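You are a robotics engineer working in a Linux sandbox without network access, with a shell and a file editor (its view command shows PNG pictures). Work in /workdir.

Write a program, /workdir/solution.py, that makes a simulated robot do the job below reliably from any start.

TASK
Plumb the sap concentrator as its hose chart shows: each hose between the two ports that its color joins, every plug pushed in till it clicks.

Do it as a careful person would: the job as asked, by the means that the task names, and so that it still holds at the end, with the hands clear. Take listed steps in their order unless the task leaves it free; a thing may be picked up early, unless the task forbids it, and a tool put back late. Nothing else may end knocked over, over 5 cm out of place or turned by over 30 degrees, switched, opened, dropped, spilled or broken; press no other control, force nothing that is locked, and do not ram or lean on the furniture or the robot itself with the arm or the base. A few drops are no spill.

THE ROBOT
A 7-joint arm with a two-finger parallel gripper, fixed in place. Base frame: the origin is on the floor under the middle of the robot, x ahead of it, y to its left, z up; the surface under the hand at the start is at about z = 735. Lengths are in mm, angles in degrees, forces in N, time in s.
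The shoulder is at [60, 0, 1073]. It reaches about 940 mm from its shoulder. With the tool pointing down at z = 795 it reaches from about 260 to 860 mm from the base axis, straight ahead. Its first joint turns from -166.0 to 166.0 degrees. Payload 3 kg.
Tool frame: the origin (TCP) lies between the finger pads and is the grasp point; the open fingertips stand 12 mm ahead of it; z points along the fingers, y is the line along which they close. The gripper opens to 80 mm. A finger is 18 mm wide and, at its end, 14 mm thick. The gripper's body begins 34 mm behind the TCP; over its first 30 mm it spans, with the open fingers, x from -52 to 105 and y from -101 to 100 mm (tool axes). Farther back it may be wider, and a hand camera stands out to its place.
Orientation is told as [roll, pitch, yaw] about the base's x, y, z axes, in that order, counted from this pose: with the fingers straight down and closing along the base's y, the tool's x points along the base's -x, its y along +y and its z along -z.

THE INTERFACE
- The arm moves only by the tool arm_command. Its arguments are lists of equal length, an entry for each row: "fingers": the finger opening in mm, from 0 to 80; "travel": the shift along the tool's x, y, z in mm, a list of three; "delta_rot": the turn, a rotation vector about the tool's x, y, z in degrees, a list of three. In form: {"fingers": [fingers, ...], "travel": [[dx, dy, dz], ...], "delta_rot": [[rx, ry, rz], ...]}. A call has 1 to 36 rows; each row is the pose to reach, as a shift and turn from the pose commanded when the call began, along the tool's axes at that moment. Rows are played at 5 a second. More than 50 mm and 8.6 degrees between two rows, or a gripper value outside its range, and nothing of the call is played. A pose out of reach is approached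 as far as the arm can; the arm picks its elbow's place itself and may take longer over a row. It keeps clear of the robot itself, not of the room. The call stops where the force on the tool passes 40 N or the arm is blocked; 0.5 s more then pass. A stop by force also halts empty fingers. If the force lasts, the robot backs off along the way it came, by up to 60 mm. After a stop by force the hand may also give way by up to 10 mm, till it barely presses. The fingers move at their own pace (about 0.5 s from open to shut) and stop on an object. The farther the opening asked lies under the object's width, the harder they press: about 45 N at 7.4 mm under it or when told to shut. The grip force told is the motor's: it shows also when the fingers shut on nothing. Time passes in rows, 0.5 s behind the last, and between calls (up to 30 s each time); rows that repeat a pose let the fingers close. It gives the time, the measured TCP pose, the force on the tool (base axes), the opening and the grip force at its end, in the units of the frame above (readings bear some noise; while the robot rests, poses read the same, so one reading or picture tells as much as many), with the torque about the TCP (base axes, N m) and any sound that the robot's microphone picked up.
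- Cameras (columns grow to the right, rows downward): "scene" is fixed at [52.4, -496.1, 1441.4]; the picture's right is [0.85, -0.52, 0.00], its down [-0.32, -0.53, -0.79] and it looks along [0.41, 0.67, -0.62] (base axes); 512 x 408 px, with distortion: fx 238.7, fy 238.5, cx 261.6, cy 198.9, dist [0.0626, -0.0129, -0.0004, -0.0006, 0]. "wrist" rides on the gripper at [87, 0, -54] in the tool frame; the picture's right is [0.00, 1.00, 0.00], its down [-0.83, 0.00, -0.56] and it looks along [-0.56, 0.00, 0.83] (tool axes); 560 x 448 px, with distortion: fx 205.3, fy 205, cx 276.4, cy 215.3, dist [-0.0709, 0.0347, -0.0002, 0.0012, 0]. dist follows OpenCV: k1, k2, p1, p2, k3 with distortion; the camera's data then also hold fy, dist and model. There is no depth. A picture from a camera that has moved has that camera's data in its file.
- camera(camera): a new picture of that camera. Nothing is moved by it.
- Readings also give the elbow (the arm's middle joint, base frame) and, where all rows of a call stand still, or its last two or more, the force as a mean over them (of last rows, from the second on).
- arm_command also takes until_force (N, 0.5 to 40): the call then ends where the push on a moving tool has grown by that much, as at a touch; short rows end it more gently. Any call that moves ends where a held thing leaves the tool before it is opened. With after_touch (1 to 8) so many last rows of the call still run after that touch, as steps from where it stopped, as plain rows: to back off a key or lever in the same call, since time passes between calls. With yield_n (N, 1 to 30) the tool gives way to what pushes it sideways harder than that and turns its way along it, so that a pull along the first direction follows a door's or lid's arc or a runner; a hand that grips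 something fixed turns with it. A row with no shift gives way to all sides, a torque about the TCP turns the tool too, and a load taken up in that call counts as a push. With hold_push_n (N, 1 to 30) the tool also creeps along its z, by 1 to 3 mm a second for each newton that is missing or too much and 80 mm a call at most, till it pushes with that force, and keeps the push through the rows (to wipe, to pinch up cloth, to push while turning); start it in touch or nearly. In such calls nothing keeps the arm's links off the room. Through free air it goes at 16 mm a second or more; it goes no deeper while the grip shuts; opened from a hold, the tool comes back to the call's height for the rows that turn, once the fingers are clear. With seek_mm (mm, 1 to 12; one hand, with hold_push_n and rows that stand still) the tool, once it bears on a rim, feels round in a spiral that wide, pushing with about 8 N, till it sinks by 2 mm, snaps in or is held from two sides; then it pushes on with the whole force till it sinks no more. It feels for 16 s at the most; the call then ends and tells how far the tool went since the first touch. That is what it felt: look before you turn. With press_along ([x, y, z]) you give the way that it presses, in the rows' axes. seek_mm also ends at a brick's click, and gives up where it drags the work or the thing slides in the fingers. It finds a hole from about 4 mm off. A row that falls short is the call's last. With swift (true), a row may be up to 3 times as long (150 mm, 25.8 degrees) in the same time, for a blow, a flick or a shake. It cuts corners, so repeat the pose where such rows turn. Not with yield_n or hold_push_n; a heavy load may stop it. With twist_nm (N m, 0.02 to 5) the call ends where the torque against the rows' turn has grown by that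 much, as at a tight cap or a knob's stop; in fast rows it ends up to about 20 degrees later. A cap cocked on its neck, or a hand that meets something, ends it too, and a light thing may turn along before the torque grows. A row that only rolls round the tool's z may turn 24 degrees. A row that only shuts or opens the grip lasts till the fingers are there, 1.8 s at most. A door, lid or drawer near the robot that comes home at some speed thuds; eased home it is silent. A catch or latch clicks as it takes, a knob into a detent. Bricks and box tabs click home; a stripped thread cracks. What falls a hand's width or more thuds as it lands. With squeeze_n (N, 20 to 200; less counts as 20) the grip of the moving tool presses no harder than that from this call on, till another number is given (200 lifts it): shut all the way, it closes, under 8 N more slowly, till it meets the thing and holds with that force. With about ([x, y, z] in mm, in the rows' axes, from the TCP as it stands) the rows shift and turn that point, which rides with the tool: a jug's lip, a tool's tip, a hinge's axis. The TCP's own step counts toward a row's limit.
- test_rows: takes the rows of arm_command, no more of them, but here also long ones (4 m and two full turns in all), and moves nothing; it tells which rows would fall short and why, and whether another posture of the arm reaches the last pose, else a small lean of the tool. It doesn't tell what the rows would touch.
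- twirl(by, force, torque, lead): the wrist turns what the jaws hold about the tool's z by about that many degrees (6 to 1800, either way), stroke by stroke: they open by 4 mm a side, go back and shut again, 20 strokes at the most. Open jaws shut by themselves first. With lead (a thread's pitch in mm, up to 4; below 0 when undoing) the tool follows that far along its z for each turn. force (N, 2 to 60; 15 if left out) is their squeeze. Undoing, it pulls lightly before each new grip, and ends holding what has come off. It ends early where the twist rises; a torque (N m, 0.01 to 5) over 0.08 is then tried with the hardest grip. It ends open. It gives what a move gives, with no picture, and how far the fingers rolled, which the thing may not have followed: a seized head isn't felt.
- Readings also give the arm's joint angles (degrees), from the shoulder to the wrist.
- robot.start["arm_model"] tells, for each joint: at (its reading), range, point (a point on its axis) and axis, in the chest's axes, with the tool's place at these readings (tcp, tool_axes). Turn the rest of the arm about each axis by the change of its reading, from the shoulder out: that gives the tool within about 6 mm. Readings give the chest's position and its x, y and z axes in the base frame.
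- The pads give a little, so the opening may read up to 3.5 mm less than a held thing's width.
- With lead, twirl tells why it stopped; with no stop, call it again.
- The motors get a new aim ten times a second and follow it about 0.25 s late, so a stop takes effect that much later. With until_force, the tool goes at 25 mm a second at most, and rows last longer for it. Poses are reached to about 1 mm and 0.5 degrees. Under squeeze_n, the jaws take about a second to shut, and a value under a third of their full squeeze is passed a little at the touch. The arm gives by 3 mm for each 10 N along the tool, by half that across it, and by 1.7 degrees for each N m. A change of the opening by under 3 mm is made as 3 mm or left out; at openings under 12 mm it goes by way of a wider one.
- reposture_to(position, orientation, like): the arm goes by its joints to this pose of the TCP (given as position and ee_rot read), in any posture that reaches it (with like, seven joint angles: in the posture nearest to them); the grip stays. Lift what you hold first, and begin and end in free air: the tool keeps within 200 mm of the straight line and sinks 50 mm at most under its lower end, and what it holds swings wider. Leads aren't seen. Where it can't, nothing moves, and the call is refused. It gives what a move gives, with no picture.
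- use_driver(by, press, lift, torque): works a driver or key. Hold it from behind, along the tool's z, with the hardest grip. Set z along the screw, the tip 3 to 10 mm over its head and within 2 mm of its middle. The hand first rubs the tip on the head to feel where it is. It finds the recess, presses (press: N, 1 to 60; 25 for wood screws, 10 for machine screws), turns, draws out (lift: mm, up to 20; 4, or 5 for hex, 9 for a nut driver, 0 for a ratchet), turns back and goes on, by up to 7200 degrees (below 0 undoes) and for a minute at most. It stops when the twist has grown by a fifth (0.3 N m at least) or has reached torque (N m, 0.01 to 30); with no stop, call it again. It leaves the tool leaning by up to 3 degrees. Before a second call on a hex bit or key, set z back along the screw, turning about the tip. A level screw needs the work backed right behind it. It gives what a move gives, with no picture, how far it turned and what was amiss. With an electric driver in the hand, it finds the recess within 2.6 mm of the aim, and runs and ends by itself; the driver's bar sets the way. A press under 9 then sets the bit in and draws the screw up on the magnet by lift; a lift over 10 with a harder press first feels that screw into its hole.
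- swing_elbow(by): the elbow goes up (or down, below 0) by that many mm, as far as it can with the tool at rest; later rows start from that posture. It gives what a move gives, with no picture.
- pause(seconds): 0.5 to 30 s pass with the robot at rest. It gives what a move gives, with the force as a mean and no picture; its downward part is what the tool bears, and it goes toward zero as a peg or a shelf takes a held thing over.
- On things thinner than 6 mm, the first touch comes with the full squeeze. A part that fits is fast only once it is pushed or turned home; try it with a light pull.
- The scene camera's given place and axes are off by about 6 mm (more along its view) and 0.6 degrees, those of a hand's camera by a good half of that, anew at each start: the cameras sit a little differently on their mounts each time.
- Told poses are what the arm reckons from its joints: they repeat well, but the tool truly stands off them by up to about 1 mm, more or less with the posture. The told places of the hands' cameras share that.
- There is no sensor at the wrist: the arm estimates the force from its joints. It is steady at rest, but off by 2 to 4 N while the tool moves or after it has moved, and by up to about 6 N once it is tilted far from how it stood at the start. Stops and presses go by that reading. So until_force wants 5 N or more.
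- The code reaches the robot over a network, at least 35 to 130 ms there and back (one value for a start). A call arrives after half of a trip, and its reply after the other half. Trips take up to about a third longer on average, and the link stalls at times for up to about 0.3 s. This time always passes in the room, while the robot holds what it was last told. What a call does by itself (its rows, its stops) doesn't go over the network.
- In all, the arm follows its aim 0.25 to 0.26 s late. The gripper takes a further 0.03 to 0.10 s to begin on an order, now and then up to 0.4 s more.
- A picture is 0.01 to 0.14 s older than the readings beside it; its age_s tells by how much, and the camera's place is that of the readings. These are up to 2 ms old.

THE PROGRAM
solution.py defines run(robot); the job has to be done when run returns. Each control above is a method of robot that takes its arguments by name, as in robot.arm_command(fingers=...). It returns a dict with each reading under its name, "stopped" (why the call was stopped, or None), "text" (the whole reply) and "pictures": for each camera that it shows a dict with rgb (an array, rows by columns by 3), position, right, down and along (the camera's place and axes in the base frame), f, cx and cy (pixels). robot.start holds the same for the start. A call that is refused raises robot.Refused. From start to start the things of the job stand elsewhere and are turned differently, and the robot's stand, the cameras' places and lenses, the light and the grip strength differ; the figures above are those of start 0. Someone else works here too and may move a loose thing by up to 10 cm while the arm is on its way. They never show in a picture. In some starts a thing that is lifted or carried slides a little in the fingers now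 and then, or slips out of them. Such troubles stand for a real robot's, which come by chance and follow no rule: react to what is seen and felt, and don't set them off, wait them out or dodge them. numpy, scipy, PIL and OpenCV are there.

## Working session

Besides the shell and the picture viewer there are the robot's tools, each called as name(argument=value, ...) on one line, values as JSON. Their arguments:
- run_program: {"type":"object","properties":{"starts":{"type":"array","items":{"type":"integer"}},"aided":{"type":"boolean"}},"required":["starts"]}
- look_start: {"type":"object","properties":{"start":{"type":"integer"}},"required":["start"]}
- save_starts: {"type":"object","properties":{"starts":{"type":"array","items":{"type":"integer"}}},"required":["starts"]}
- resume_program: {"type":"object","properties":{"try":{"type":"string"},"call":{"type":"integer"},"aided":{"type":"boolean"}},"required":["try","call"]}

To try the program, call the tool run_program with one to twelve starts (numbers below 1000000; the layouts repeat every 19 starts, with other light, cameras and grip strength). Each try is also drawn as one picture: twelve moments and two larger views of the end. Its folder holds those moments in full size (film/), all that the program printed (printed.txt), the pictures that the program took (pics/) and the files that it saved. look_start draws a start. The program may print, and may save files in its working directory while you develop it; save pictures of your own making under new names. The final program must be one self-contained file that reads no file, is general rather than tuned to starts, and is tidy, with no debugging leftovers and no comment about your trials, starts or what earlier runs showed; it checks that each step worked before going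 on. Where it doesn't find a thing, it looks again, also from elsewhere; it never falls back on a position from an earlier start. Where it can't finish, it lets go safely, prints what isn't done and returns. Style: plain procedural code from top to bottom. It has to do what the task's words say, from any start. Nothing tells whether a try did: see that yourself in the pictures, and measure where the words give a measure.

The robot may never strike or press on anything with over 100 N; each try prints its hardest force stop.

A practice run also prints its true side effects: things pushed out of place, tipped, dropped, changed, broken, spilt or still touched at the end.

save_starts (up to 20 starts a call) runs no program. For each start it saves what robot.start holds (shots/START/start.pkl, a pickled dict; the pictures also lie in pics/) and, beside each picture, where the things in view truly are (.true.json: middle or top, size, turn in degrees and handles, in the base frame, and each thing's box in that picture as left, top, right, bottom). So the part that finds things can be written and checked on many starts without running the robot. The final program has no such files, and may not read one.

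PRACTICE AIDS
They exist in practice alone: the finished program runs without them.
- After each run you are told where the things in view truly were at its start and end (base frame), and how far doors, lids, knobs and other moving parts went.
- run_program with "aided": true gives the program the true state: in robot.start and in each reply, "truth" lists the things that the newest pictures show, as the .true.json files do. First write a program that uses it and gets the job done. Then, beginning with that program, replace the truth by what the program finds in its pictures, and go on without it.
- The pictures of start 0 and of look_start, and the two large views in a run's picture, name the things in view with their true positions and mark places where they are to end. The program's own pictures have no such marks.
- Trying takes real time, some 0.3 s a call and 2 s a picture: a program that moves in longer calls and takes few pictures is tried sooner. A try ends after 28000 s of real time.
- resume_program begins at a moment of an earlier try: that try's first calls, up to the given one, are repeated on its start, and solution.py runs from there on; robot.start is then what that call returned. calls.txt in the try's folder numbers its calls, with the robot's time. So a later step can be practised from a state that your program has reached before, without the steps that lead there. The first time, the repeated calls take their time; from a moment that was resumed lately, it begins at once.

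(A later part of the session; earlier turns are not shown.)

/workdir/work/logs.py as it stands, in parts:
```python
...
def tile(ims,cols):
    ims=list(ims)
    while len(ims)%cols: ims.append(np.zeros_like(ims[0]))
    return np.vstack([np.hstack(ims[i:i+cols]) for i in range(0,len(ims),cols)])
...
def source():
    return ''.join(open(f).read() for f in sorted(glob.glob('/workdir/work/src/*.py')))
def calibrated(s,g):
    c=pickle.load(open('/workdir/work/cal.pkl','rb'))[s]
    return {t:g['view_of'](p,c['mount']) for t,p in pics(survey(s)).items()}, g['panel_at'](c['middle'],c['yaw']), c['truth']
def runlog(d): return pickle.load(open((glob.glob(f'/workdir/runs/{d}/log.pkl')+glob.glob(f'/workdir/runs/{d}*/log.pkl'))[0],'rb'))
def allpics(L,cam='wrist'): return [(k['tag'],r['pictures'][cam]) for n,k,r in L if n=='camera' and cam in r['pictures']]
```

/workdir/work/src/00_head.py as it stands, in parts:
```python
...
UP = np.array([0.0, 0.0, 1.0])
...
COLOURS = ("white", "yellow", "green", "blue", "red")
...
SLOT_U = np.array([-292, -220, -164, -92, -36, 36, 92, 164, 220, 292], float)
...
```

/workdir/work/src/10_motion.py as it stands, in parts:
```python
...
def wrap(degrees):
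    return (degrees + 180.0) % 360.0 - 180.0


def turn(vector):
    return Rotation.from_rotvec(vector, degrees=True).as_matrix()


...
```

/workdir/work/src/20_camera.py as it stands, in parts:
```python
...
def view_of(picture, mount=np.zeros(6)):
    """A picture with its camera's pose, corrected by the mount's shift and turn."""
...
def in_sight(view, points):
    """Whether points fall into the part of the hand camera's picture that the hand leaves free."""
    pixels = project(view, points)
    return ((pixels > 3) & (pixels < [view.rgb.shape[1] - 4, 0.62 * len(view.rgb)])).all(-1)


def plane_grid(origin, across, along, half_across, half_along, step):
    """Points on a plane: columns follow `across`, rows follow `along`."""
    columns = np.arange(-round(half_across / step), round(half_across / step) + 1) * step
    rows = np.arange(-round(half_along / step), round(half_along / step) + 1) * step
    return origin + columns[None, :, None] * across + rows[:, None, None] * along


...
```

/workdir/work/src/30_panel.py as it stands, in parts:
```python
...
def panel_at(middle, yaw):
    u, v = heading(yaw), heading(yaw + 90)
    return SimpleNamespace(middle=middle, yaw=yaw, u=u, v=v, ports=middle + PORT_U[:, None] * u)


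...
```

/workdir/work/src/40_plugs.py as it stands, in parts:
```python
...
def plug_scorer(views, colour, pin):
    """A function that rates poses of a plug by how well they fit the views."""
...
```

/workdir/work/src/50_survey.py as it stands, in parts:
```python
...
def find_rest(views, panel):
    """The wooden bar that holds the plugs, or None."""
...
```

```bash
cd /workdir; cat work/src/40_plugs.py work/src/50_survey.py work/src/60_hand.py
```

```text
# ---------------------------------------------------------------- seeing plugs

def ramp(value, low, high):
    return np.clip((value - low) / (high - low), 0, 1)


def shades(rgb):
    """Blueness, redness and brightness as logarithms, which shadows change little."""
    red, green, blue = np.moveaxis(np.log(cv2.GaussianBlur(rgb.astype(np.float32), (0, 0), 0.6) + 4), -1, 0)
    return blue - (red + green) / 2, red - green, (red + green + blue) / 3


def tint(rgb, colour):
    """How surely each pixel has a colour, from 0 to 1."""
    blue, red, light = shades(rgb)
    tests = {"red": [ramp(red + 0.55 * blue, 0.1, 0.45), ramp(red, 0.2, 0.6)],
             "yellow": [ramp(-blue - 1.5 * red, 0.15, 0.75), ramp(red, -0.25, -0.05)],
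             "green": [ramp(-red - 0.8 * blue, 0.18, 0.5), ramp(-red, 0.05, 0.3)],
             "blue": [ramp(blue, 0.03, 0.35), ramp(-red, 0.0, 0.15)],
             "white": [ramp(-np.abs(blue + 0.08), -0.4, -0.2), ramp(-np.abs(red), -0.2, -0.1), ramp(light, 3.6, 4.2)],
             "brass": [ramp(-blue, 0.45, 1.0), ramp(-blue - 1.5 * red, 0.1, 0.4), ramp(red, -0.1, 0.05)]}
    return np.min(tests[colour] + [ramp(light, 2.4, 3.0)], 0).astype(np.float32)


def evidence(view, colour):
    """Layers for fitting a part: its colour, then what has to change across its outline."""
    if colour not in view.layers:
        own = tint(view.rgb, colour)
        blue, red, light = shades(view.rgb)
        view.layers[colour] = np.dstack([own, blue / 0.25, red / 0.2, light / 0.9] if colour == "white" else [own, own])
    return view.layers[colour]


def outline(eye, start, end, radius, ends):
    """Points on the silhouettes of cylinders, in pairs that face each other, with their outward normals."""
    axis = (end - start) / np.linalg.norm(end - start, axis=-1, keepdims=True)
    sight = (start + end) / 2 - eye
    sight /= np.linalg.norm(sight, axis=-1, keepdims=True)
    side = np.cross(axis, sight)
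    side /= np.linalg.norm(side, axis=-1, keepdims=True) + 1e-9
    onward = np.cross(sight, side)
    count = int(np.linalg.norm(end[0] - start[0]) / 4)
    points = [start + (end - start) * (k + 0.5) / count + sign * radius * side for k in range(count) for sign in (1, -1)]
    normals = [side, -side] * count
    squash = 1.0 if ends == "round" else np.abs((axis * sight).sum(-1, keepdims=True))
    for cap, sign in {"flat": ((start, -1), (end, 1)), "round": ((end, 1),), "hidden": ()}[ends]:
        for across in (0.85, -0.85, 0.55, -0.55, 0.2, -0.2):
            out = sign * np.sqrt(1 - across ** 2)
            points.append(cap + radius * (across * side + out * squash * onward))
            normal = across * squash * side + out * onward
            normals.append(normal / np.linalg.norm(normal, axis=-1, keepdims=True))
    return np.stack(points, 1), np.stack(normals, 1)


def part_score(view, layers, feet, axes, part, margin):
    """How well a part of a plug shows in a view, for many poses at once."""
    start, end = feet + axes @ part[0], feet + axes @ part[1]
    points, normals = outline(view.place, start, end, *part[2:])
    inner, outer = (sample(view, points + sign * margin * normals, layers) for sign in (-1, 1))
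    change = inner[..., 1:] - outer[..., 1:]
    edge = change[..., 0] if change.shape[-1] == 1 else np.tanh(1.5 * np.linalg.norm(change, axis=-1))
    core = sample(view, points / 2 + (start + end)[:, None] / 4, layers)[..., 0]
    support = inner[..., 0] * edge * (0.4 + 0.6 * core)
    return 0.3 * support.mean(1) + 0.7 * np.minimum(support[:, ::2], support[:, 1::2]).mean(1)


def plug_scorer(views, colour, pin):
    """A function that rates poses of a plug by how well they fit the views."""
    layers = [(evidence(view, colour), evidence(view, "brass")) for view in views]

    def score(feet, axes, margin, barb=True):
        total = 0.0
        for view, (own, brass) in zip(views, layers):
            total += 0.65 * part_score(view, own, feet, axes, PLUG_BODY, margin)
            if barb:
                total += 0.35 * part_score(view, own, feet, axes, PLUG_BARB, margin)
            if pin:
                total += 0.45 * part_score(view, brass, feet, axes, PLUG_PIN, margin)
        return total / len(views)
    return score


def refine_plug(score, foot, axes, shift, spin, rounds=12, count=200):
    """Climb to the best pose nearby, where shifts and turns of about these sizes are to be expected."""
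    random = np.random.default_rng(0)
    mean, spread = np.zeros(6), np.eye(6)

    def poses(tries):
        turned = turn(tries[:, 3:] * spin) @ axes
        return foot + 12 * (axes[:, 2] - turned[:, :, 2]) + tries[:, :3] * shift, turned

    for margin in np.linspace(2.6, 1.2, rounds):
        tries = random.multivariate_normal(mean, spread, count)
        scores = score(*poses(tries), margin) - 0.005 * (tries ** 2).sum(1)
        best = tries[np.argsort(-scores)[:count // 8]]
        spread = 0.3 * spread + 0.7 * (best - mean).T @ (best - mean) / len(best)
        mean = best.mean(0)
    feet, turned = poses(mean[None])
    return SimpleNamespace(foot=feet[0], axes=turned[0], score=float(score(feet, turned, 1.5)[0]))


def landmark_mask(view, colour):
    """What gives a loose plug away: its body, or the brass pin of a white one. The yellow hose is too long for a pin."""
    if colour != "white":
        return tint(view.rgb, colour)
    brass = tint(view.rgb, "brass")
    _, blobs, boxes, _ = cv2.connectedComponentsWithStats((brass > 0.4).astype(np.uint8))
    long = np.hypot(boxes[:, 2], boxes[:, 3]) > 45 * view.focal[0] / (view.place[2] - TABLE_Z - PANEL_HEIGHT)
    return brass * ~cv2.dilate((long[blobs] & (blobs > 0)).astype(np.uint8), np.ones((5, 5))).astype(bool)


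def likely_places(views, colour, grid, taken, apart, count):
    """The places of a grid where the views agree best on such a landmark, away from the plugs at `taken`."""
    votes = []
    for view in views:
        blur = (2.7 if colour == "white" else 4.7) * view.focal[0] / (view.place[2] - TABLE_Z)
        vote = sample(view, grid, cv2.GaussianBlur(landmark_mask(view, colour), (0, 0), blur))
        votes.append(np.where(in_sight(view, grid), vote, np.nan).ravel())
    seen = np.isfinite(votes).sum(0)
    votes = np.nan_to_num(np.sort(votes, 0))
    agreement = (seen > 1) * (votes[0] + votes[1] + 2 * votes.sum(0) / np.maximum(seen, 1)) / 4
    places, chosen = grid.reshape(-1, 3), []
    for foot in taken:
        agreement[np.linalg.norm(places - foot - 15 * UP, axis=1) < 20] = 0
    while len(chosen) < count and agreement.max() > 0.1:
        chosen.append(places[agreement.argmax()])
        agreement[np.linalg.norm(places - chosen[-1], axis=1) < apart] = 0
    return chosen


def search_plug(views, colour, grid, taken):
    """The best pose of a plug anywhere on a grid of places, however it lies, or None."""
    score = plug_scorer(views, colour, pin=True)
    anchor = np.array([0.0, 0.0, -10.0 if colour == "white" else 15.0])
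    places = likely_places(views, colour, grid, taken, 6, 40)
    turns = Rotation.random(500, random_state=0).as_matrix()
    rolls = turn(np.outer(np.arange(0, 360, 15), UP))
    starts = []
    for place in places:
        scores = score(place - turns @ anchor, turns, 3.0, barb=False)
        starts += [(scores[k], place - turns[k] @ anchor, turns[k]) for k in np.argsort(-scores)[:2]]
    found = []
    for _, foot, axes in sorted(starts, key=lambda start: -start[0])[:10]:
        rough = refine_plug(lambda *pose: score(*pose, barb=False), foot, axes, (3, 3, 3), (12, 12, 12), rounds=6)
        for flip, foot in ((np.eye(3), rough.foot), (np.diag([-1, 1, -1]), rough.foot + 30 * rough.axes[:, 2])):
            choices = rough.axes @ flip @ rolls
            scores = score(np.tile(foot, (len(rolls), 1)), choices, 2.0)
            found.append((scores.max(), foot, choices[scores.argmax()]))
    found = [refine_plug(score, foot, axes, (2, 2, 2), (8, 8, 8)) for _, foot, axes in sorted(found, key=lambda f: -f[0])[:4]]
    return max(found, key=lambda plug: plug.score, default=None)


# ---------------------------------------------------------------- the chart and the hose rest

def read_chart(view, panel):
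    """The two ports of each colour, from the dots on the chart's dark band, or None."""
    step = 2.0
    upward = np.cos(np.radians(CHART_LEAN)) * UP + np.sin(np.radians(CHART_LEAN)) * panel.v
    grid = plane_grid(on_panel(panel, 0, *CHART_ROW), panel.u, upward, 340, 60, step)
    light = sample(view, grid, shades(view.rgb)[2])
    bright = ramp(light - np.percentile(light, 85), -0.7, -0.15)
    dots = np.array([sample(view, grid, tint(view.rgb, colour)) * (bright if colour == "white" else 1)
                     for colour in COLOURS] + [bright], np.float32)
    dots = np.array([cv2.GaussianBlur(layer, (0, 0), 1.5) for layer in dots])
    beside = (np.roll(dots[-1], 11, 1) + np.roll(dots[-1], -11, 1)) / 2
    best = (-np.inf, None)
    for scale in np.arange(0.84, 1.04, 0.01):
        shifts = np.rint(scale * PORT_U / step).astype(int)
        row = np.array([np.roll(dots[:-1] - beside, -shift, 2) for shift in shifts])
        score = np.sort(row, 0)[-2:].sum((0, 1)) + row.max(1).sum(0)
        if score.max() > best[0]:
            best = (score.max(), row[(..., *np.unravel_index(score.argmax(), score.shape))])
    wiring = {colour: np.flatnonzero(best[1].argmax(1) == k).tolist() for k, colour in enumerate(COLOURS)}
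    return wiring if all(len(ports) == 2 for ports in wiring.values()) and best[1].max(1).min() > 0 else None


def find_rest(views, panel):
    """The wooden bar that holds the plugs, or None."""
    step = 2.0
    length, width = np.rint(np.array(REST_SIZE) / step).astype(int)
    bar = np.pad(np.ones((width + 2, length), np.float32), 10)
    bar = bar / bar.sum() - (1 - bar) / (1 - bar).sum()
    middle = on_panel(panel, 0, 70, -PANEL_HEIGHT / 2)
    grid = plane_grid(middle, panel.u, panel.v, 500, 240, step)
    seen = np.array([in_sight(view, grid) for view in views])
    redness = np.array([sample(view, grid, shades(view.rgb)[1]) for view in views])
    redness = np.where(redness > 0.55, 0.15, np.clip(redness, 0, 0.35))
    redness = ((redness * seen).sum(0) / np.maximum(seen.sum(0), 1)).astype(np.float32)
    centre = np.array(redness.shape[::-1]) // 2
    best = (0.0, None, None)
    for skew in np.arange(-30, 30.1, 0.5):
        turned = cv2.warpAffine(redness, cv2.getRotationMatrix2D(centre.tolist(), skew, 1), redness.shape[::-1])
        _, score, _, corner = cv2.minMaxLoc(cv2.matchTemplate(turned, bar, cv2.TM_CCORR))
        if score > best[0]:
            best = (score, step * (corner + (np.array(bar.shape[::-1]) - 1) / 2 - centre), panel.yaw + skew)
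    score, offset, yaw = best
    if score < 0.08:
        return None
    u, v = heading(yaw), heading(yaw + 90)
    middle = middle + offset[0] * u + offset[1] * v + PANEL_HEIGHT / 2 * UP
    return SimpleNamespace(middle=middle, yaw=yaw, u=u, v=v, slots=middle + SLOT_U[:, None] * u, score=score)


def standing_colour(views, foot, yaw):
    """The colour of the plug that stands at a place, or None."""
    feet = plane_grid(foot, heading(yaw), heading(yaw + 90), 6, 4, 2).reshape(-1, 3)
    axes = np.tile(turn(yaw * UP), (len(feet), 1, 1))
    near = sorted((view for view in views if in_sight(view, foot + 15 * UP)), key=lambda view: np.linalg.norm(view.place - foot))
    if not near:
        return None
    scores = {colour: plug_scorer(near[:2], colour, pin=False)(feet, axes, 2.5, barb=False).max() for colour in COLOURS}
    colour = max(scores, key=scores.get)
    return colour if scores[colour] > 0.2 else None


# ---------------------------------------------------------------- picking and plugging

def height(job, place):
    return place[2] - job.panel.middle[2]


def at_height(job, place, level):
    return np.r_[place[:2], job.panel.middle[2] + level]


def square_to_panel(job, yaw=0.0, pitch=0.0):
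    return tool_axes(job.panel.yaw + 90 + yaw, pitch)


def rise(job, level=TRAVEL_HEIGHT):
    if height(job, job.at) < level - 5:
        move(job, at_height(job, job.at, level), step=25, within=5)


def travel(job, to, axes, fingers=None, step=40.0):
    """Cross over everything on the table to a pose at travel height or above."""
    rise(job)
    return move(job, to, axes, fingers, step)


def holds_plug(job):
    return job.fingers == 0 and 12.5 < job.reply["width"] < 20


def let_go(job):
    stand(job, 3, OPENING)
    reset_aim(job)
    move(job, job.at - 35 * job.axes[:, 2], step=20, within=8)


def look_from_above(job, place):
    """A picture with the camera over a place, the hand staying short of the pipes behind."""
    back = min(75.0, 170 - (place - job.panel.middle) @ job.panel.v)
    travel(job, at_height(job, place + back * job.panel.v, TRAVEL_HEIGHT + 10), square_to_panel(job), OPENING)
    return look(job)


def fit_standing(view, colour, foot, yaw):
    """The pose of a plug that stands in a hole near a place, seen from above."""
    score = plug_scorer([view], colour, pin=False)
    body = refine_plug(lambda *pose: score(*pose, barb=False), foot, turn(yaw * UP), (6, 6, 0.3), (1.5, 1.5, 0))
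    skews = np.arange(-180, 180, 5)
    choices = body.axes @ turn(np.outer(skews, UP))
    scores = score(np.tile(body.foot, (len(skews), 1)), choices, 1.5) - 0.02 * np.abs(skews) / 90
    return refine_plug(score, body.foot, choices[scores.argmax()], (1, 1, 0.1), (1, 1, 5), rounds=8)


def approach_standing(job, colour, foot):
    """Measure a plug that stands in a hole and hover over it. Returns its pose, or None if it isn't there."""
    above = look_from_above(job, foot)
    plug = fit_standing(above, colour, foot, job.panel.yaw)
    if plug.score < 0.25:
        return None
    move(job, at_height(job, plug.foot, 70), turn((bearing(plug.axes[:, 1]) - 90) * UP) @ HOLD)
    aslant = look(job)
    plug = refine_plug(plug_scorer([above, aslant], colour, pin=False), plug.foot, plug.axes, (2, 2, 0.3), (1, 1, 2), rounds=8)
    still_there = plug_scorer([aslant], colour, pin=False)(plug.foot[None], plug.axes[None], 2.0, barb=False)[0] > 0.12
    return plug if still_there else None


def grip(job, to, axes, opening=OPENING):
    """Slide the open fingers down to a pose and shut them. Returns whether they hold a plug."""
    move(job, to - 30 * axes[:, 2], axes, opening, step=20, within=0.6)
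    if not move(job, to, step=15, within=1.5, until_force=9) and np.linalg.norm(job.at - to) > 5:
        return False
    stand(job, 4, 0)
    return holds_plug(job)


def draw_out(job):
    """Lift a held plug out of its hole, giving way sideways so that its pin doesn't bind."""
    drawn = move(job, job.at - 26 * job.axes[:, 2], step=9, within=12, yield_n=2)
    reset_aim(job)
    return drawn and holds_plug(job)


def plug_in_hand(job, colour, foot, axes):
    """Where the held plug sits in the fingers (tool frame). One picture doesn't tell how deep: that stays as given."""
    score = plug_scorer([look(job)], colour, pin=True)
    return refine_plug(lambda feet, turned, margin: score(job.at + feet @ job.axes.T, job.axes @ turned, margin, barb=False),
                       foot, axes, (4, 1.5, 0), (0.5, 2, 0))


def clicked(job):
    return "snap" in str(job.reply.get("heard", ""))


def push_home(job):
    """From just above a hole: feel for it, then push till the plug clicks."""
    stand(job, 2, hold_push_n=30, seek_mm=4)
    if not clicked(job) and holds_plug(job):
        stand(job, 12, hold_push_n=30, yield_n=2)
    return clicked(job)
```

```bash
cd /workdir; cat work/src/70_loose.py work/exp.py work/exp2.py work/e6.py work/e7.py work/debug.py
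```

```text
# ---------------------------------------------------------------- plugs that lie about

def box_of_places(job, middle, half_u, half_v, step):
    levels = np.arange(4 - PANEL_HEIGHT, 30, step)
    return np.vstack([plane_grid(at_height(job, middle, level), job.panel.u, job.panel.v, half_u, half_v, step) for level in levels])


def within_bounds(job, place, level):
    """The nearest place at that height where the hand stays clear of what stands around the work area."""
    offset = place - job.panel.middle
    return on_panel(job.panel, np.clip(offset @ job.panel.u, -430, 430), np.clip(offset @ job.panel.v, -120, 165), level)


def examine(job, colour, place):
    """The pose of a loose plug near a place, from three close pictures, or None."""
    views = []
    for u, v in ((-60, 65), (60, 65), (0, -5)):
        travel(job, within_bounds(job, place + u * job.panel.u + v * job.panel.v, TRAVEL_HEIGHT), square_to_panel(job), 80)
        views.append(look(job))
    plug = search_plug(views, colour, box_of_places(job, place, 50, 50, 2.5), standing_plugs(job))
    return plug if plug and plug.score > 0.4 else None


def find_loose(job, colour, near):
    """Look all round a place for a plug that stands in no hole."""
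    views = []
    for u, v in ((-170, 100), (-170, -30), (0, -30), (170, -30), (170, 100), (0, 100)):
        u = np.clip(u + (near - job.panel.middle) @ job.panel.u, -340, 340)
        travel(job, on_panel(job.panel, u, v, 170), square_to_panel(job, pitch=12), 80)
        views.append(look(job))
    grid = box_of_places(job, on_panel(job.panel, 0, 15, 0), 500, 215, 4.0)
    for place in likely_places(views, colour, grid, standing_plugs(job), 45, 3):
        plug = examine(job, colour, place)
        if plug:
            return plug
    return None


def standing_plugs(job):
    return ([job.rest.slots[k] for k, colour in enumerate(job.slots) if colour]
            + [job.panel.ports[k] for k in job.connected])


def headroom(job, points):
    """How far the lowest of some points stays above the table and the things on it."""
    u, v = (points - job.panel.middle) @ job.panel.u, (points - job.panel.middle) @ job.panel.v
    along, across = (points - job.rest.middle) @ job.rest.u, (points - job.rest.middle) @ job.rest.v
    u = np.abs(u)
    tops = [20 * ((u > 347) & (u < 371) & (v > -35)), 20 * ((u < 371) & (v > -35) & (v < -8)),
            26 * ((u < 371) & (v > 205)), 250 * ((u < 371) & (v > 245)), 26 * ((u < 296) & (v > -70) & (v < 21)),
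            26 * ((np.abs(along) < REST_SIZE[0] / 2 + 4) & (np.abs(across) < REST_SIZE[1] / 2 + 3))]
    tops += [57 * (np.linalg.norm((points - foot)[:, :2], axis=1) < 15) for foot in standing_plugs(job)]
    return (points[:, 2] - (job.panel.middle[2] - PANEL_HEIGHT) - np.max(tops, 0)).min()


def hand_points(opening):
    """The underside of the open fingers, the gripper's body and its camera, in the tool frame."""
    x, y = np.eye(3)[:2]
    faces = [plane_grid(np.array([0, side * (opening / 2 + 7), 12]), x, y, 9, 7, 2.3) for side in (-1, 1)]
    faces += [plane_grid(np.array([0, side * (opening / 2 + 11), -8]), x, y, 10, 10, 5) for side in (-1, 1)]
    faces += [plane_grid(np.array([0, 0, -34]), x, y, 52, 101, 6.5), plane_grid(np.array([79, 0, -34]), x, y, 26, 45, 6.5)]
    return np.vstack([face.reshape(-1, 3) for face in faces])


def turn_of_wrist(job, axes):
    """The tool's yaw from square to the panel, within the range that the wrist covers."""
    return wrap(bearing(-axes[:, 0]) - job.panel.yaw - 90 - 50) + 50


def plan_pinch(job, plug):
    """A tool pose that pinches the top end of a lying plug, its pin away from the camera, or None if there is no room."""
    yaw = bearing(-plug.axes[:, 2])
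    for roll, pitch in sorted(((r, p) for r in (0, 10, -10, 20, -20) for p in (-10, 0, 12)), key=lambda t: abs(t[0]) + abs(t[1] + 6)):
        axes = tool_axes(yaw, pitch, roll)
        pivot = np.array([-4.0, 0.0, 5.5 + 0.25 * abs(roll) + 0.12 * abs(pitch)])
        place = plug.foot + 25 * plug.axes[:, 2] - axes @ pivot
        if headroom(job, place + hand_points(OPENING) @ axes.T) > 0:
            return place, axes, pivot
    return None


def swing_to(job, to, yaw):
    """Carry on the level while the wrist turns to a yaw from the panel's, the way that its joint allows."""
    now = turn_of_wrist(job, job.aim_axes)
    if abs(yaw - now) > 150:
        move(job, (job.aim + to) / 2, square_to_panel(job, (now + yaw) / 2), step=20, within=8)
    return move(job, to, square_to_panel(job, yaw), step=20)


def pivot_upright(job, u, pivot, droop):
    """Turn a pinched plug pin down in the fingers, by pushing its tip against the panel's front face."""
    panel, arm = job.panel, 41.3

    def pose(slope, pitch, lift, gap=0.0):
        tip = on_panel(panel, u, -68 - 3.7 - gap, lift - PANEL_HEIGHT)
        axes = square_to_panel(job, pitch=pitch)
        return tip - arm * (np.cos(np.radians(slope)) * panel.v - np.sin(np.radians(slope)) * UP) - axes @ pivot, axes

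    lean = 35.0
    place, axes = pose(lean + droop, lean, 9, gap=8)
    swing_to(job, at_height(job, place, 70), 0)
    move(job, at_height(job, place, 60), axes, step=20)
    move(job, place, step=15, within=1, until_force=12)
    path = [pose(lean + droop + (90 - lean - droop) * part, lean, 9 + 6 * part) for part in np.linspace(0, 1, 12)]
    path += [pose(90, pitch, 15) for pitch in np.linspace(lean, 0, 8)] + [pose(90, 0, 15)]
    if hasattr(job, 'dbg'):
        for i in range(0, len(path), 3):
            done = follow(job, path[i:i+3], until_force=25, squeeze_n=20); job.dbg()
    else:
        done = follow(job, path, until_force=25, squeeze_n=20)
    move(job, job.aim - 8 * panel.v, squeeze_n=200)
    move(job, at_height(job, job.aim, TRAVEL_HEIGHT), square_to_panel(job), step=20)
    return done and holds_plug(job)

def extra(r):
    return ' '.join(l for l in r['text'].split('\n') if not l.startswith(('clock','position','ee_rot','wrist_force','moment','width','finger_f','joint','elbow','chest')))
def brief(job):
    r=job.reply; d=job.at-job.panel.middle; P=job.panel
    return f"t={r['clock']} uvh={np.round([d@P.u,d@P.v,d[2]],1)} w={r['width']} F={r['wrist_force']} {r['stopped'] or ''} {extra(r)}"
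def truth(job,name=None):
    T=job.robot.camera(camera='scene')['truth']+job.robot.camera(camera='wrist')['truth']
    out=[]
    for t in T:
        if 'plug' in t['name'] and (name is None or name in t['name']) and not any(t['centre']==o['centre'] for o in out): out.append(t)
    return out
def show(job,name=None):
    P=job.panel
    for t in truth(job,name):
        d=np.array(t['centre'])-P.middle
        print('   ',t['name'][:-10],np.round([d@P.u,d@P.v,d[2]]),'tilt',t['tilt'],'yaw',round(wrap(t['yaw']-P.yaw)),t['foot_top_z'])
def setup(robot,chart=False):
    job = SimpleNamespace(robot=robot, mount=np.zeros(6), fingers=80.0)
    take_reading(job, robot.start); reset_aim(job)
    middle, yaw = guess_panel([view_of(p) for p in robot.start["pictures"].values()])
    P = panel_at(middle, yaw)
    def shot(tag, u, v, h, dy=0, pitch=0):
        ok = move(job, on_panel(P, u, v, h), tool_axes(P.yaw + 90 + dy, pitch))
        if not ok: print('SHORT', tag, extra(job.reply))
        robot.tag = tag
        return look(job)
    repose(job,on_panel(P,0,30,240),P.yaw+90,30); robot.tag='over'; o=look(job)
    P = job.panel = find_port_row(o, middle, yaw)
    if chart:
        shot('chart', 0, -30, 440, 0, -22); print(job.reply['joint angles'])
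    vs=[o,shot('yawB', 140, 40, 100, -40, 0),shot('low1',190,70,90),shot('low0',0,70,90),shot('low-1',-190,70,90),shot('yawA', -140, 40, 100, 40, 0)]
    ok = calibrate(job, [v.picture for v in vs]); P = job.panel
    print(ok, job.mount.round(2), P.middle.round(1), round(P.yaw, 2), job.reply['joint angles'])
    return job
def still(job,n=2,**k):
    take_reading(job,job.robot.arm_command(fingers=[job.fingers]*n,travel=[[0,0,0]]*n,delta_rot=[[0,0,0]]*n,**k))
def begin(robot):
    job = SimpleNamespace(robot=robot, mount=np.zeros(6), fingers=80.0, connected={})
    take_reading(job, robot.start); reset_aim(job)
    middle, yaw = guess_panel([view_of(p) for p in robot.start["pictures"].values()])
    P=job.panel = panel_at(middle, yaw)
    pics=[]
    for i,(u,v,h,y,p) in enumerate(LOOKOUTS):
        if i==0: repose(job,on_panel(job.panel,u,v,h),job.panel.yaw+90+y,p)
        elif not move(job,on_panel(job.panel,u,v,h),square_to_panel(job,y,p)): print('SHORT',i,extra(job.reply))
        robot.tag=f'look{i}'; pics.append(look(job).picture)
        if i==0: job.panel=find_port_row(view_of(pics[0]),middle,yaw)
    ok=calibrate(job,pics); P=job.panel
    views=[view_of(p,job.mount) for p in pics]
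    rest=job.rest=find_rest(views,P)
    slots=job.slots=[standing_colour(views,f,rest.yaw) for f in rest.slots]
    robot.log.append(('cal',dict(tag=''),dict(mount=job.mount,middle=P.middle,yaw=P.yaw)))
    print(ok,P.middle.round(1),''.join((c or '-')[0] for c in slots),'rest v',[round((rest.slots[k]-P.middle)@P.v) for k in (0,9)])
    return job
def desc(job,p):
    if p is None: return 'None'
    P=job.panel; d=p.foot+p.axes@[0,4.5,5]-P.middle
    return f"s{p.score:.2f} uvh {np.round([d@P.u,d@P.v,d[2]])} tilt {np.degrees(np.arccos(p.axes[2,2])):.0f} top {wrap(bearing(p.axes[:,2])-P.yaw):.0f} barb {wrap(bearing(p.axes[:,1])-P.yaw):.0f} el {np.degrees(np.arcsin(p.axes[2,1])):.0f}"
def run(robot):
    job = SimpleNamespace(robot=robot, mount=np.zeros(6), fingers=80.0)
    take_reading(job, robot.start); reset_aim(job)
    middle, yaw = guess_panel([view_of(p) for p in robot.start["pictures"].values()])
    P=job.panel = panel_at(middle, yaw)
    repose(job,on_panel(P,0,20,420),P.yaw+90,-20); robot.tag='chart'; chart=look(job)
    pics=[]
    for i,(u,v,h,y,p) in enumerate(LOOKOUTS):
        if i==0: repose(job,on_panel(job.panel,u,v,h),job.panel.yaw+90+y,p)
        elif not move(job,on_panel(job.panel,u,v,h),square_to_panel(job,y,p)): print('SHORT',i,extra(job.reply))
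        robot.tag=f'look{i}'; pics.append(look(job).picture)
        if i==0: job.panel=find_port_row(view_of(pics[0]),middle,yaw)
    ok=calibrate(job,pics); P=job.panel
    views=[view_of(p,job.mount) for p in pics]
    wiring=read_chart(view_of(chart.picture,job.mount),P); rest=find_rest(views,P)
    slots=[standing_colour(views,f,rest.yaw) for f in rest.slots]
    robot.log.append(('cal',dict(tag=''),dict(mount=job.mount,middle=P.middle,yaw=P.yaw)))
    print(ok,P.middle.round(1),wiring and sum(wiring.values(),[]),''.join((c or '-')[0] for c in slots))
    def true_near(c,p):
        T=[t for t in job.robot.log[-1][2].get('truth',[]) if t['name']==c+' hose plug']
        return min(T,key=lambda t:np.linalg.norm(t['centre']-p)) if T else None
    for c in COLOURS:
        mine=[k for k in range(10) if slots[k]==c]
        if len(mine)<2: continue
        for n,(k,port) in enumerate(zip(mine,wiring[c])):
            robot.tag=f'pick{k}'
            plug=approach_standing(job,c,rest.slots[k])
            if plug is None: print(k,'NOT THERE'); continue
            t=true_near(c,plug.foot); e=plug.foot+plug.axes@[0,4.5,5]-t['centre']; yaw=bearing(plug.axes[:,1])-90
            out=f"{k} s{plug.score:.2f} e{e@P.u:.0f},{e@P.v:.0f},{e[2]:.0f},{wrap(yaw-t['yaw']):.0f} y{wrap(yaw-P.yaw):.0f}"
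            g=plug.foot+GRIP_HEIGHT*plug.axes[:,2]
            if not grip(job,g,turn(yaw*UP)@HOLD): print(out,'NOGRIP',brief(job)); let_go(job); continue
            foot=np.array([0,0,height(job,job.at)]); out+=f" w{job.reply['width']}"
            if not draw_out(job): print(out,'NODRAW',brief(job)); let_go(job); continue
            axes=square_to_panel(job,-20 if n==0 else 20)
            travel(job,at_height(job,P.ports[port],TRAVEL_HEIGHT),axes,step=20)
            if not holds_plug(job): print(out,'DROPPED',brief(job)); let_go(job); show(job,c); continue
            robot.tag=f'held{k}'; h=plug_in_hand(job,c,foot,HOLD.T)
            t=true_near(c,job.at); tip=h.foot-20*h.axes[:,2]
            tf=job.axes.T@(t['centre']-job.at)+[4.5,0,5] if t else 0
            out+=f" hand s{h.score:.2f} {np.round(h.foot-foot,1)} p{np.degrees(np.arcsin(h.axes[0,2])):.0f} true {np.round(tf-foot,0)} t{t and t['tilt']}"
            move(job,P.ports[port]+4*UP-axes@tip,axes,step=20,within=0.5)
            n0=len(robot.log); ok=push_home(job)
            print(out,'OK' if ok else 'FAIL '+brief(job),len(robot.log)-n0,f'h{height(job,job.at)-foot[2]:.1f}')
            let_go(job)
    travel(job,on_panel(P,0,30,240),square_to_panel(job,0,20),80); robot.tag='end'; look(job); print(job.reply['clock'],job.reply['joint angles'])
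def run(robot):
    job=begin(robot); P=job.panel
    job.slots=[c for c in COLOURS for _ in (0,1)]
    T=truth(job); t=[t for t in T if t['tilt']>30][0]; c=t['name'].split()[0]
    job.slots[0 if c=='white' else 9]=None; k=job.slots.index(c); sg=1 if k>4 else -1
    robot.tag='find'; plug=examine(job,c,np.array(t['centre'])); print(desc(job,plug))
    g=plan_pinch(job,plug)
    if g is None: print('no room'); return
    swing_to(job,at_height(job,g[0],70),turn_of_wrist(job,g[1]))
    ok=grip(job,*g[:2]); print(ok,brief(job),job.reply['ee_rot'],g[2]); robot.tag='pinched'; show(job,c)
    droop=np.degrees(np.arcsin(np.clip(-plug.axes[:,2]@job.axes[:,2],-1,1))); hand=np.sign(plug.axes[:,1]@job.axes[:,1])
    move(job,at_height(job,job.at,70),step=15)
    def dbg():
        robot.tag='pivot'; r=job.reply; look(job); t=[t for t in robot.log[-1][2]['truth'] if t['name']==c+' hose plug']; t=min(t,key=lambda t:np.linalg.norm(t['centre']-job.at))
        print(brief(job),r['finger_force'],'tilt',t['tilt'],np.round(job.axes.T@(t['centre']-job.at),1))
    job.dbg=dbg
    u=(job.rest.slots[k]-P.middle)@P.u+50*hand
    print(droop,hand,u,pivot_upright(job,np.clip(u,-275,275),g[2],droop)); dbg()

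# ---- development wrapper
import pickle as _pickle, traceback as _tb
class _Proxy:
    def __init__(s, r):
        s._r = r; s.start = r.start; s.Refused = r.Refused; s.log = [('start', {}, r.start)]; s.tag = ''
    def __getattr__(s, n):
        f = getattr(s._r, n)
        def g(**k):
            r = f(**k)
            s.log.append((n, dict(k, tag=s.tag), r)); return r
        return g
_run = run
def run(robot):
    p = _Proxy(robot)
    try:
        _run(p)
    except Exception:
        print(_tb.format_exc())
    finally:
        _pickle.dump(p.log, open('log.pkl', 'wb'))
```

```bash
cd /workdir; cat work/logs.py work/a8.py work/sheet.py work/calls.py work/draw.py; ls runs
```

```text
import pickle,glob,sys,numpy as np,cv2
def survey(s):
    f=glob.glob(f'/workdir/runs/00[567]_start{s}/log.pkl')[0]; return pickle.load(open(f,'rb'))
def pics(L): return {k['tag']:r['pictures']['wrist'] for n,k,r in L if n=='camera'}
def save(f,im): cv2.imwrite(f,np.ascontiguousarray(im[...,::-1]))
def tile(ims,cols):
    ims=list(ims)
    while len(ims)%cols: ims.append(np.zeros_like(ims[0]))
    return np.vstack([np.hstack(ims[i:i+cols]) for i in range(0,len(ims),cols)])
def label(im,t):
    im=np.ascontiguousarray(im); cv2.putText(im,str(t),(3,14),0,.5,(255,0,255),2); return im
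def source():
    return ''.join(open(f).read() for f in sorted(glob.glob('/workdir/work/src/*.py')))
def calibrated(s,g):
    c=pickle.load(open('/workdir/work/cal.pkl','rb'))[s]
    return {t:g['view_of'](p,c['mount']) for t,p in pics(survey(s)).items()}, g['panel_at'](c['middle'],c['yaw']), c['truth']
def runlog(d): return pickle.load(open((glob.glob(f'/workdir/runs/{d}/log.pkl')+glob.glob(f'/workdir/runs/{d}*/log.pkl'))[0],'rb'))
def allpics(L,cam='wrist'): return [(k['tag'],r['pictures'][cam]) for n,k,r in L if n=='camera' and cam in r['pictures']]
import sys,time; sys.path.insert(0,'work')
from draw import *
exec(source())
for s in range(5,20):
    V,P,T=calibrated(s,globals())
    w=read_chart(V['chart'],P)
    vs=[V[t] for t in ('over','endA','endB','yawA','yawB','low0')]
    t0=time.time(); R=find_rest(vs,P); o=[t for t in T if t['name']=='hose rest'][0]; d=R.middle-o['centre']
    print(s,w and ''.join(str(k) for c in COLOURS for k in w[c]),round(R.score,2),np.round([d@P.u,d@P.v,wrap(R.yaw-o['yaw'])],1),' '.join('%s%.2f'%((c or '-')[0],x) for c,x in (standing_colour(vs,f,R.yaw) or (None,0) for f in R.slots)),round(time.time()-t0,1))
L=runlog('008'); p=[p for t,p in allpics(L) if t=='chart'][0]
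V,P,T=calibrated(19,globals()); print(read_chart(view_of(p),P))
import sys,re; sys.path.insert(0,'/workdir/work')
from logs import *
# run pattern cols scale [crop r0 r1 c0 c1] 
L=sum((runlog(d) for d in sys.argv[1].split(',')),[]); cols=int(sys.argv[3]); sc=float(sys.argv[4]); cr=list(map(int,sys.argv[5:9])) or [0,400,0,560]
ims=[]
for n,k,r in L:
    if n=='camera' and re.search(sys.argv[2],k['tag']+'@'+k['camera']):
        p=r['pictures'][k['camera']]['rgb']; c=np.zeros((448,560,3),np.uint8); c[:p.shape[0],:p.shape[1]]=p
        ims.append(label(cv2.resize(c[cr[0]:cr[1],cr[2]:cr[3]],None,fx=sc,fy=sc,interpolation=cv2.INTER_CUBIC if sc>=1 else cv2.INTER_AREA),k['tag']))
print(len(ims)); save('/workdir/work/g.png',tile(ims[:60],cols))
import sys,re; sys.path.insert(0,'/workdir/work')
from logs import *
L=runlog(sys.argv[1]); a,b=int(sys.argv[2]),int(sys.argv[3])
skip=('clock','position','ee_rot','wrist_force','moment','width','finger_f','joint','elbow','chest','stopped in','stops so','mean force')
for i,(n,k,r) in enumerate(L):
    if not a<=i<=b: continue
    if n=='camera': print(i,'cam',k['tag']); continue
    if 'position' not in r: print(i,n,r.get('text','')[:150]); continue
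    o={q:w for q,w in k.items() if q not in('fingers','travel','delta_rot','tag','position','orientation','like')}
    ex=' '.join(l for l in r['text'].split('\n') if not l.startswith(skip))
    print(i,(len(k['fingers']),k['fingers'][-1],np.round(k['travel'][-1],1).tolist()) if n=='arm_command' else n,o or '',r['position'],r['ee_rot'],'w',r['width'],r['finger_force'],'F',r['wrist_force'],(r['stopped'] or '')[:70],ex[:130])
from logs import *
def overlay(g,view,plugs,centre,half=45,scale=3,pin=True):
    """crop around centre (3D) with plug outlines"""
    q=g['project'](view,centre); r=max(20,int(half*205/np.linalg.norm(centre-view.place)*1.2)); k=half*scale/r
    M=np.array([[k,0,half*scale-k*q[0]],[0,k,half*scale-k*q[1]]])
    im=cv2.warpAffine(view.rgb,M,(2*half*scale,2*half*scale),flags=cv2.INTER_CUBIC)
    for p in plugs:
        for part,c in ((g['PLUG_BODY'],(255,0,255)),(g['PLUG_BARB'],(0,255,255)),(g['PLUG_PIN'],(0,255,0)))[:3 if pin else 2]:
            pts,_=g['outline'](view.place,(p.foot+p.axes@part[0])[None],(p.foot+p.axes@part[1])[None],part[2],part[3])
            for x in g['project'](view,pts[0]):
                y=M@[x[0],x[1],1]; cv2.circle(im,(int(round(y[0])),int(round(y[1]))),1,c,-1)
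    return im
002_start1
003_start0
004_start0
005_start1
006_start10
006_start2
006_start3
006_start4
006_start5
006_start6
006_start7
006_start8
006_start9
007_start11
007_start12
007_start13
007_start14
007_start15
007_start16
007_start17
007_start18
007_start19
008_start0
009_start18
010_start10
010_start3
011_start1
011_start18
012_start1
012_start18
```

```bash
cd /workdir; python3 - <<'E'
import re
s=open('work/src/50_survey.py').read()
a=s.index('    return SimpleNamespace(middle=middle, yaw=yaw, u=u, v=v, slots')
s=s[:a]+'''    return SimpleNamespace(middle=middle, yaw=yaw, u=u, v=v)


def plugs_in_rest(views, rest):
    """The plugs that stand in the rest's slots. Their pattern also tells best where the rest ends."""
    step, reach = 2.0, 60
    grid = plane_grid(rest.middle, rest.u, rest.v, SLOT_U[-1] + step * reach, 4, step)
    feet, line = grid.reshape(-1, 3), grid[len(grid) // 2]
    axes = np.tile(turn(rest.yaw * UP), (len(feet), 1, 1))
    weights = np.array([in_sight(view, feet + 15 * UP) / np.linalg.norm(feet - view.place, axis=1) ** 4 for view in views])
    scores = np.array([[plug_scorer([view], colour, pin=False)(feet, axes, 2.5, barb=False) for view in views] for colour in COLOURS])
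    scores = ((scores * weights).sum(1) / np.maximum(weights.sum(0), 1e-15)).reshape(len(COLOURS), *grid.shape[:2]).max(1)
    slots = np.rint((SLOT_U - SLOT_U[0]) / step).astype(int)
    shift = max(range(2 * reach + 1), key=lambda k: scores[:, slots + k].max(0).sum() - 0.002 * abs(k - reach))
    rest.middle = line[slots + shift].mean(0)
    scores = cv2.dilate(scores, np.ones((1, 5)))
    return [SimpleNamespace(colour=COLOURS[scores[:, k].argmax()], foot=line[k], score=scores[:, k].max())
            for k in slots + shift if scores[:, k].max() > 0.2]

'''
open('work/src/50_survey.py','w').write(s)
E
cat > work/a8.py <<'E'
import sys,time; sys.path.insert(0,'work')
from draw import *
exec(source())
def go(s,vs,P,T):
    t0=time.time(); R=find_rest(vs,P); m=R.middle; S=plugs_in_rest(vs,R); o=[t for t in T if t['name']=='hose rest'][0]; d=R.middle-o['centre']
    print(s,np.round([(m-o['centre'])@P.u,d@P.u,d@P.v,wrap(R.yaw-o['yaw'])],1),' '.join('%s%.2f'%(p.colour[0],p.score) for p in S),round(time.time()-t0,1))
for s in range(5,20):
    V,P,T=calibrated(s,globals())
    go(s,[V[t] for t in ('over','endA','endB','yawA','yawB','low0')],P,T)
for r in ('010_start3','010_start10','011_start1','012_start18'):
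    L=runlog(r); c=[r for n,k,r in L if n=='cal'][0]; P=panel_at(c['middle'],c['yaw'])
    go(r,[view_of(p,c['mount']) for t,p in allpics(L) if t.startswith('look')],P,L[0][2]['truth'])
E
python3 work/a8.py
```

```text
5 [-3.1 -1.1  0.6  0. ] w0.53 w0.44 y0.43 y0.47 g0.57 g0.57 b0.51 b0.40 r0.42 1.4
6 [-4.6  1.4 -1.8  0. ] w0.47 w0.40 y0.44 y0.54 g0.50 g0.48 b0.47 b0.39 r0.45 r0.45 1.1
7 [-0.   2.  -0.8  0.5] w0.47 w0.36 y0.41 y0.50 g0.53 g0.45 b0.40 b0.30 r0.38 r0.49 1.1
8 [-0.9  1.1 -1.5  0. ] w0.45 w0.36 y0.50 y0.52 g0.51 g0.50 b0.40 b0.37 r0.38 r0.51 1.1
9 [-0.9 -0.9 -1.2 -0. ] w0.41 w0.46 y0.48 y0.49 g0.52 g0.52 b0.52 b0.47 r0.46 r0.50 1.1
10 [-2.5 -0.5 -1.  -0.9] w0.43 w0.30 y0.39 y0.42 g0.44 g0.46 b0.37 b0.27 r0.33 r0.39 1.2
11 [-6.  -0.1 -2.1  0. ] w0.41 w0.40 y0.50 y0.50 g0.54 g0.48 b0.31 b0.40 r0.55 r0.32 1.1
12 [ 1.9 -0.1  0.2  0.5] w0.42 w0.41 y0.45 y0.47 g0.50 g0.53 b0.46 b0.34 r0.36 r0.49 1.1
13 [-1.7  0.3  0.6 -0. ] w0.52 w0.35 y0.43 y0.50 g0.55 g0.56 b0.47 b0.41 r0.43 r0.55 1.4
14 [-0.2 -0.2  0.9  0.1] w0.45 y0.43 y0.48 g0.56 g0.51 b0.46 b0.36 r0.34 r0.45 1.2
15 [-0.5 -0.5  0.2 -0.4] w0.42 w0.32 y0.46 y0.46 g0.55 g0.51 b0.53 b0.42 r0.41 r0.46 1.2
16 [ 2.   2.  -0.7 -0.6] w0.49 w0.41 y0.40 y0.46 g0.54 g0.47 b0.41 b0.38 r0.38 r0.42 1.2
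17 [ 0.7  2.7 -0.5 -0.5] w0.44 w0.33 y0.45 y0.44 g0.53 g0.51 b0.44 b0.41 r0.38 r0.48 1.2
18 [ 2.4  0.4  2.  -0. ] w0.46 w0.39 y0.45 y0.49 g0.57 g0.58 b0.51 b0.42 r0.44 1.2
19 [-1.  -1.  -0.7  0. ] w0.50 w0.38 y0.42 y0.50 g0.53 g0.48 b0.45 b0.41 r0.37 r0.47 1.1
010_start3 [ 0.9  0.9  0.4 -0.6] w0.52 w0.43 y0.44 y0.51 g0.53 g0.51 b0.55 b0.46 r0.43 r0.49 1.4
010_start10 [-2.3 -0.3 -1.3 -0.5] w0.43 w0.34 y0.38 y0.46 g0.46 g0.47 b0.34 b0.28 r0.34 r0.43 1.2
011_start1 [-12.6  -0.6  -0.2  -0.5] w0.37 y0.44 y0.48 g0.50 g0.51 b0.46 b0.33 r0.39 r0.48 1.3
012_start18 [ 0.5  0.5  2.  -0. ] w0.48 w0.39 y0.41 y0.51 g0.58 g0.55 b0.50 b0.43 r0.45 1.5
```

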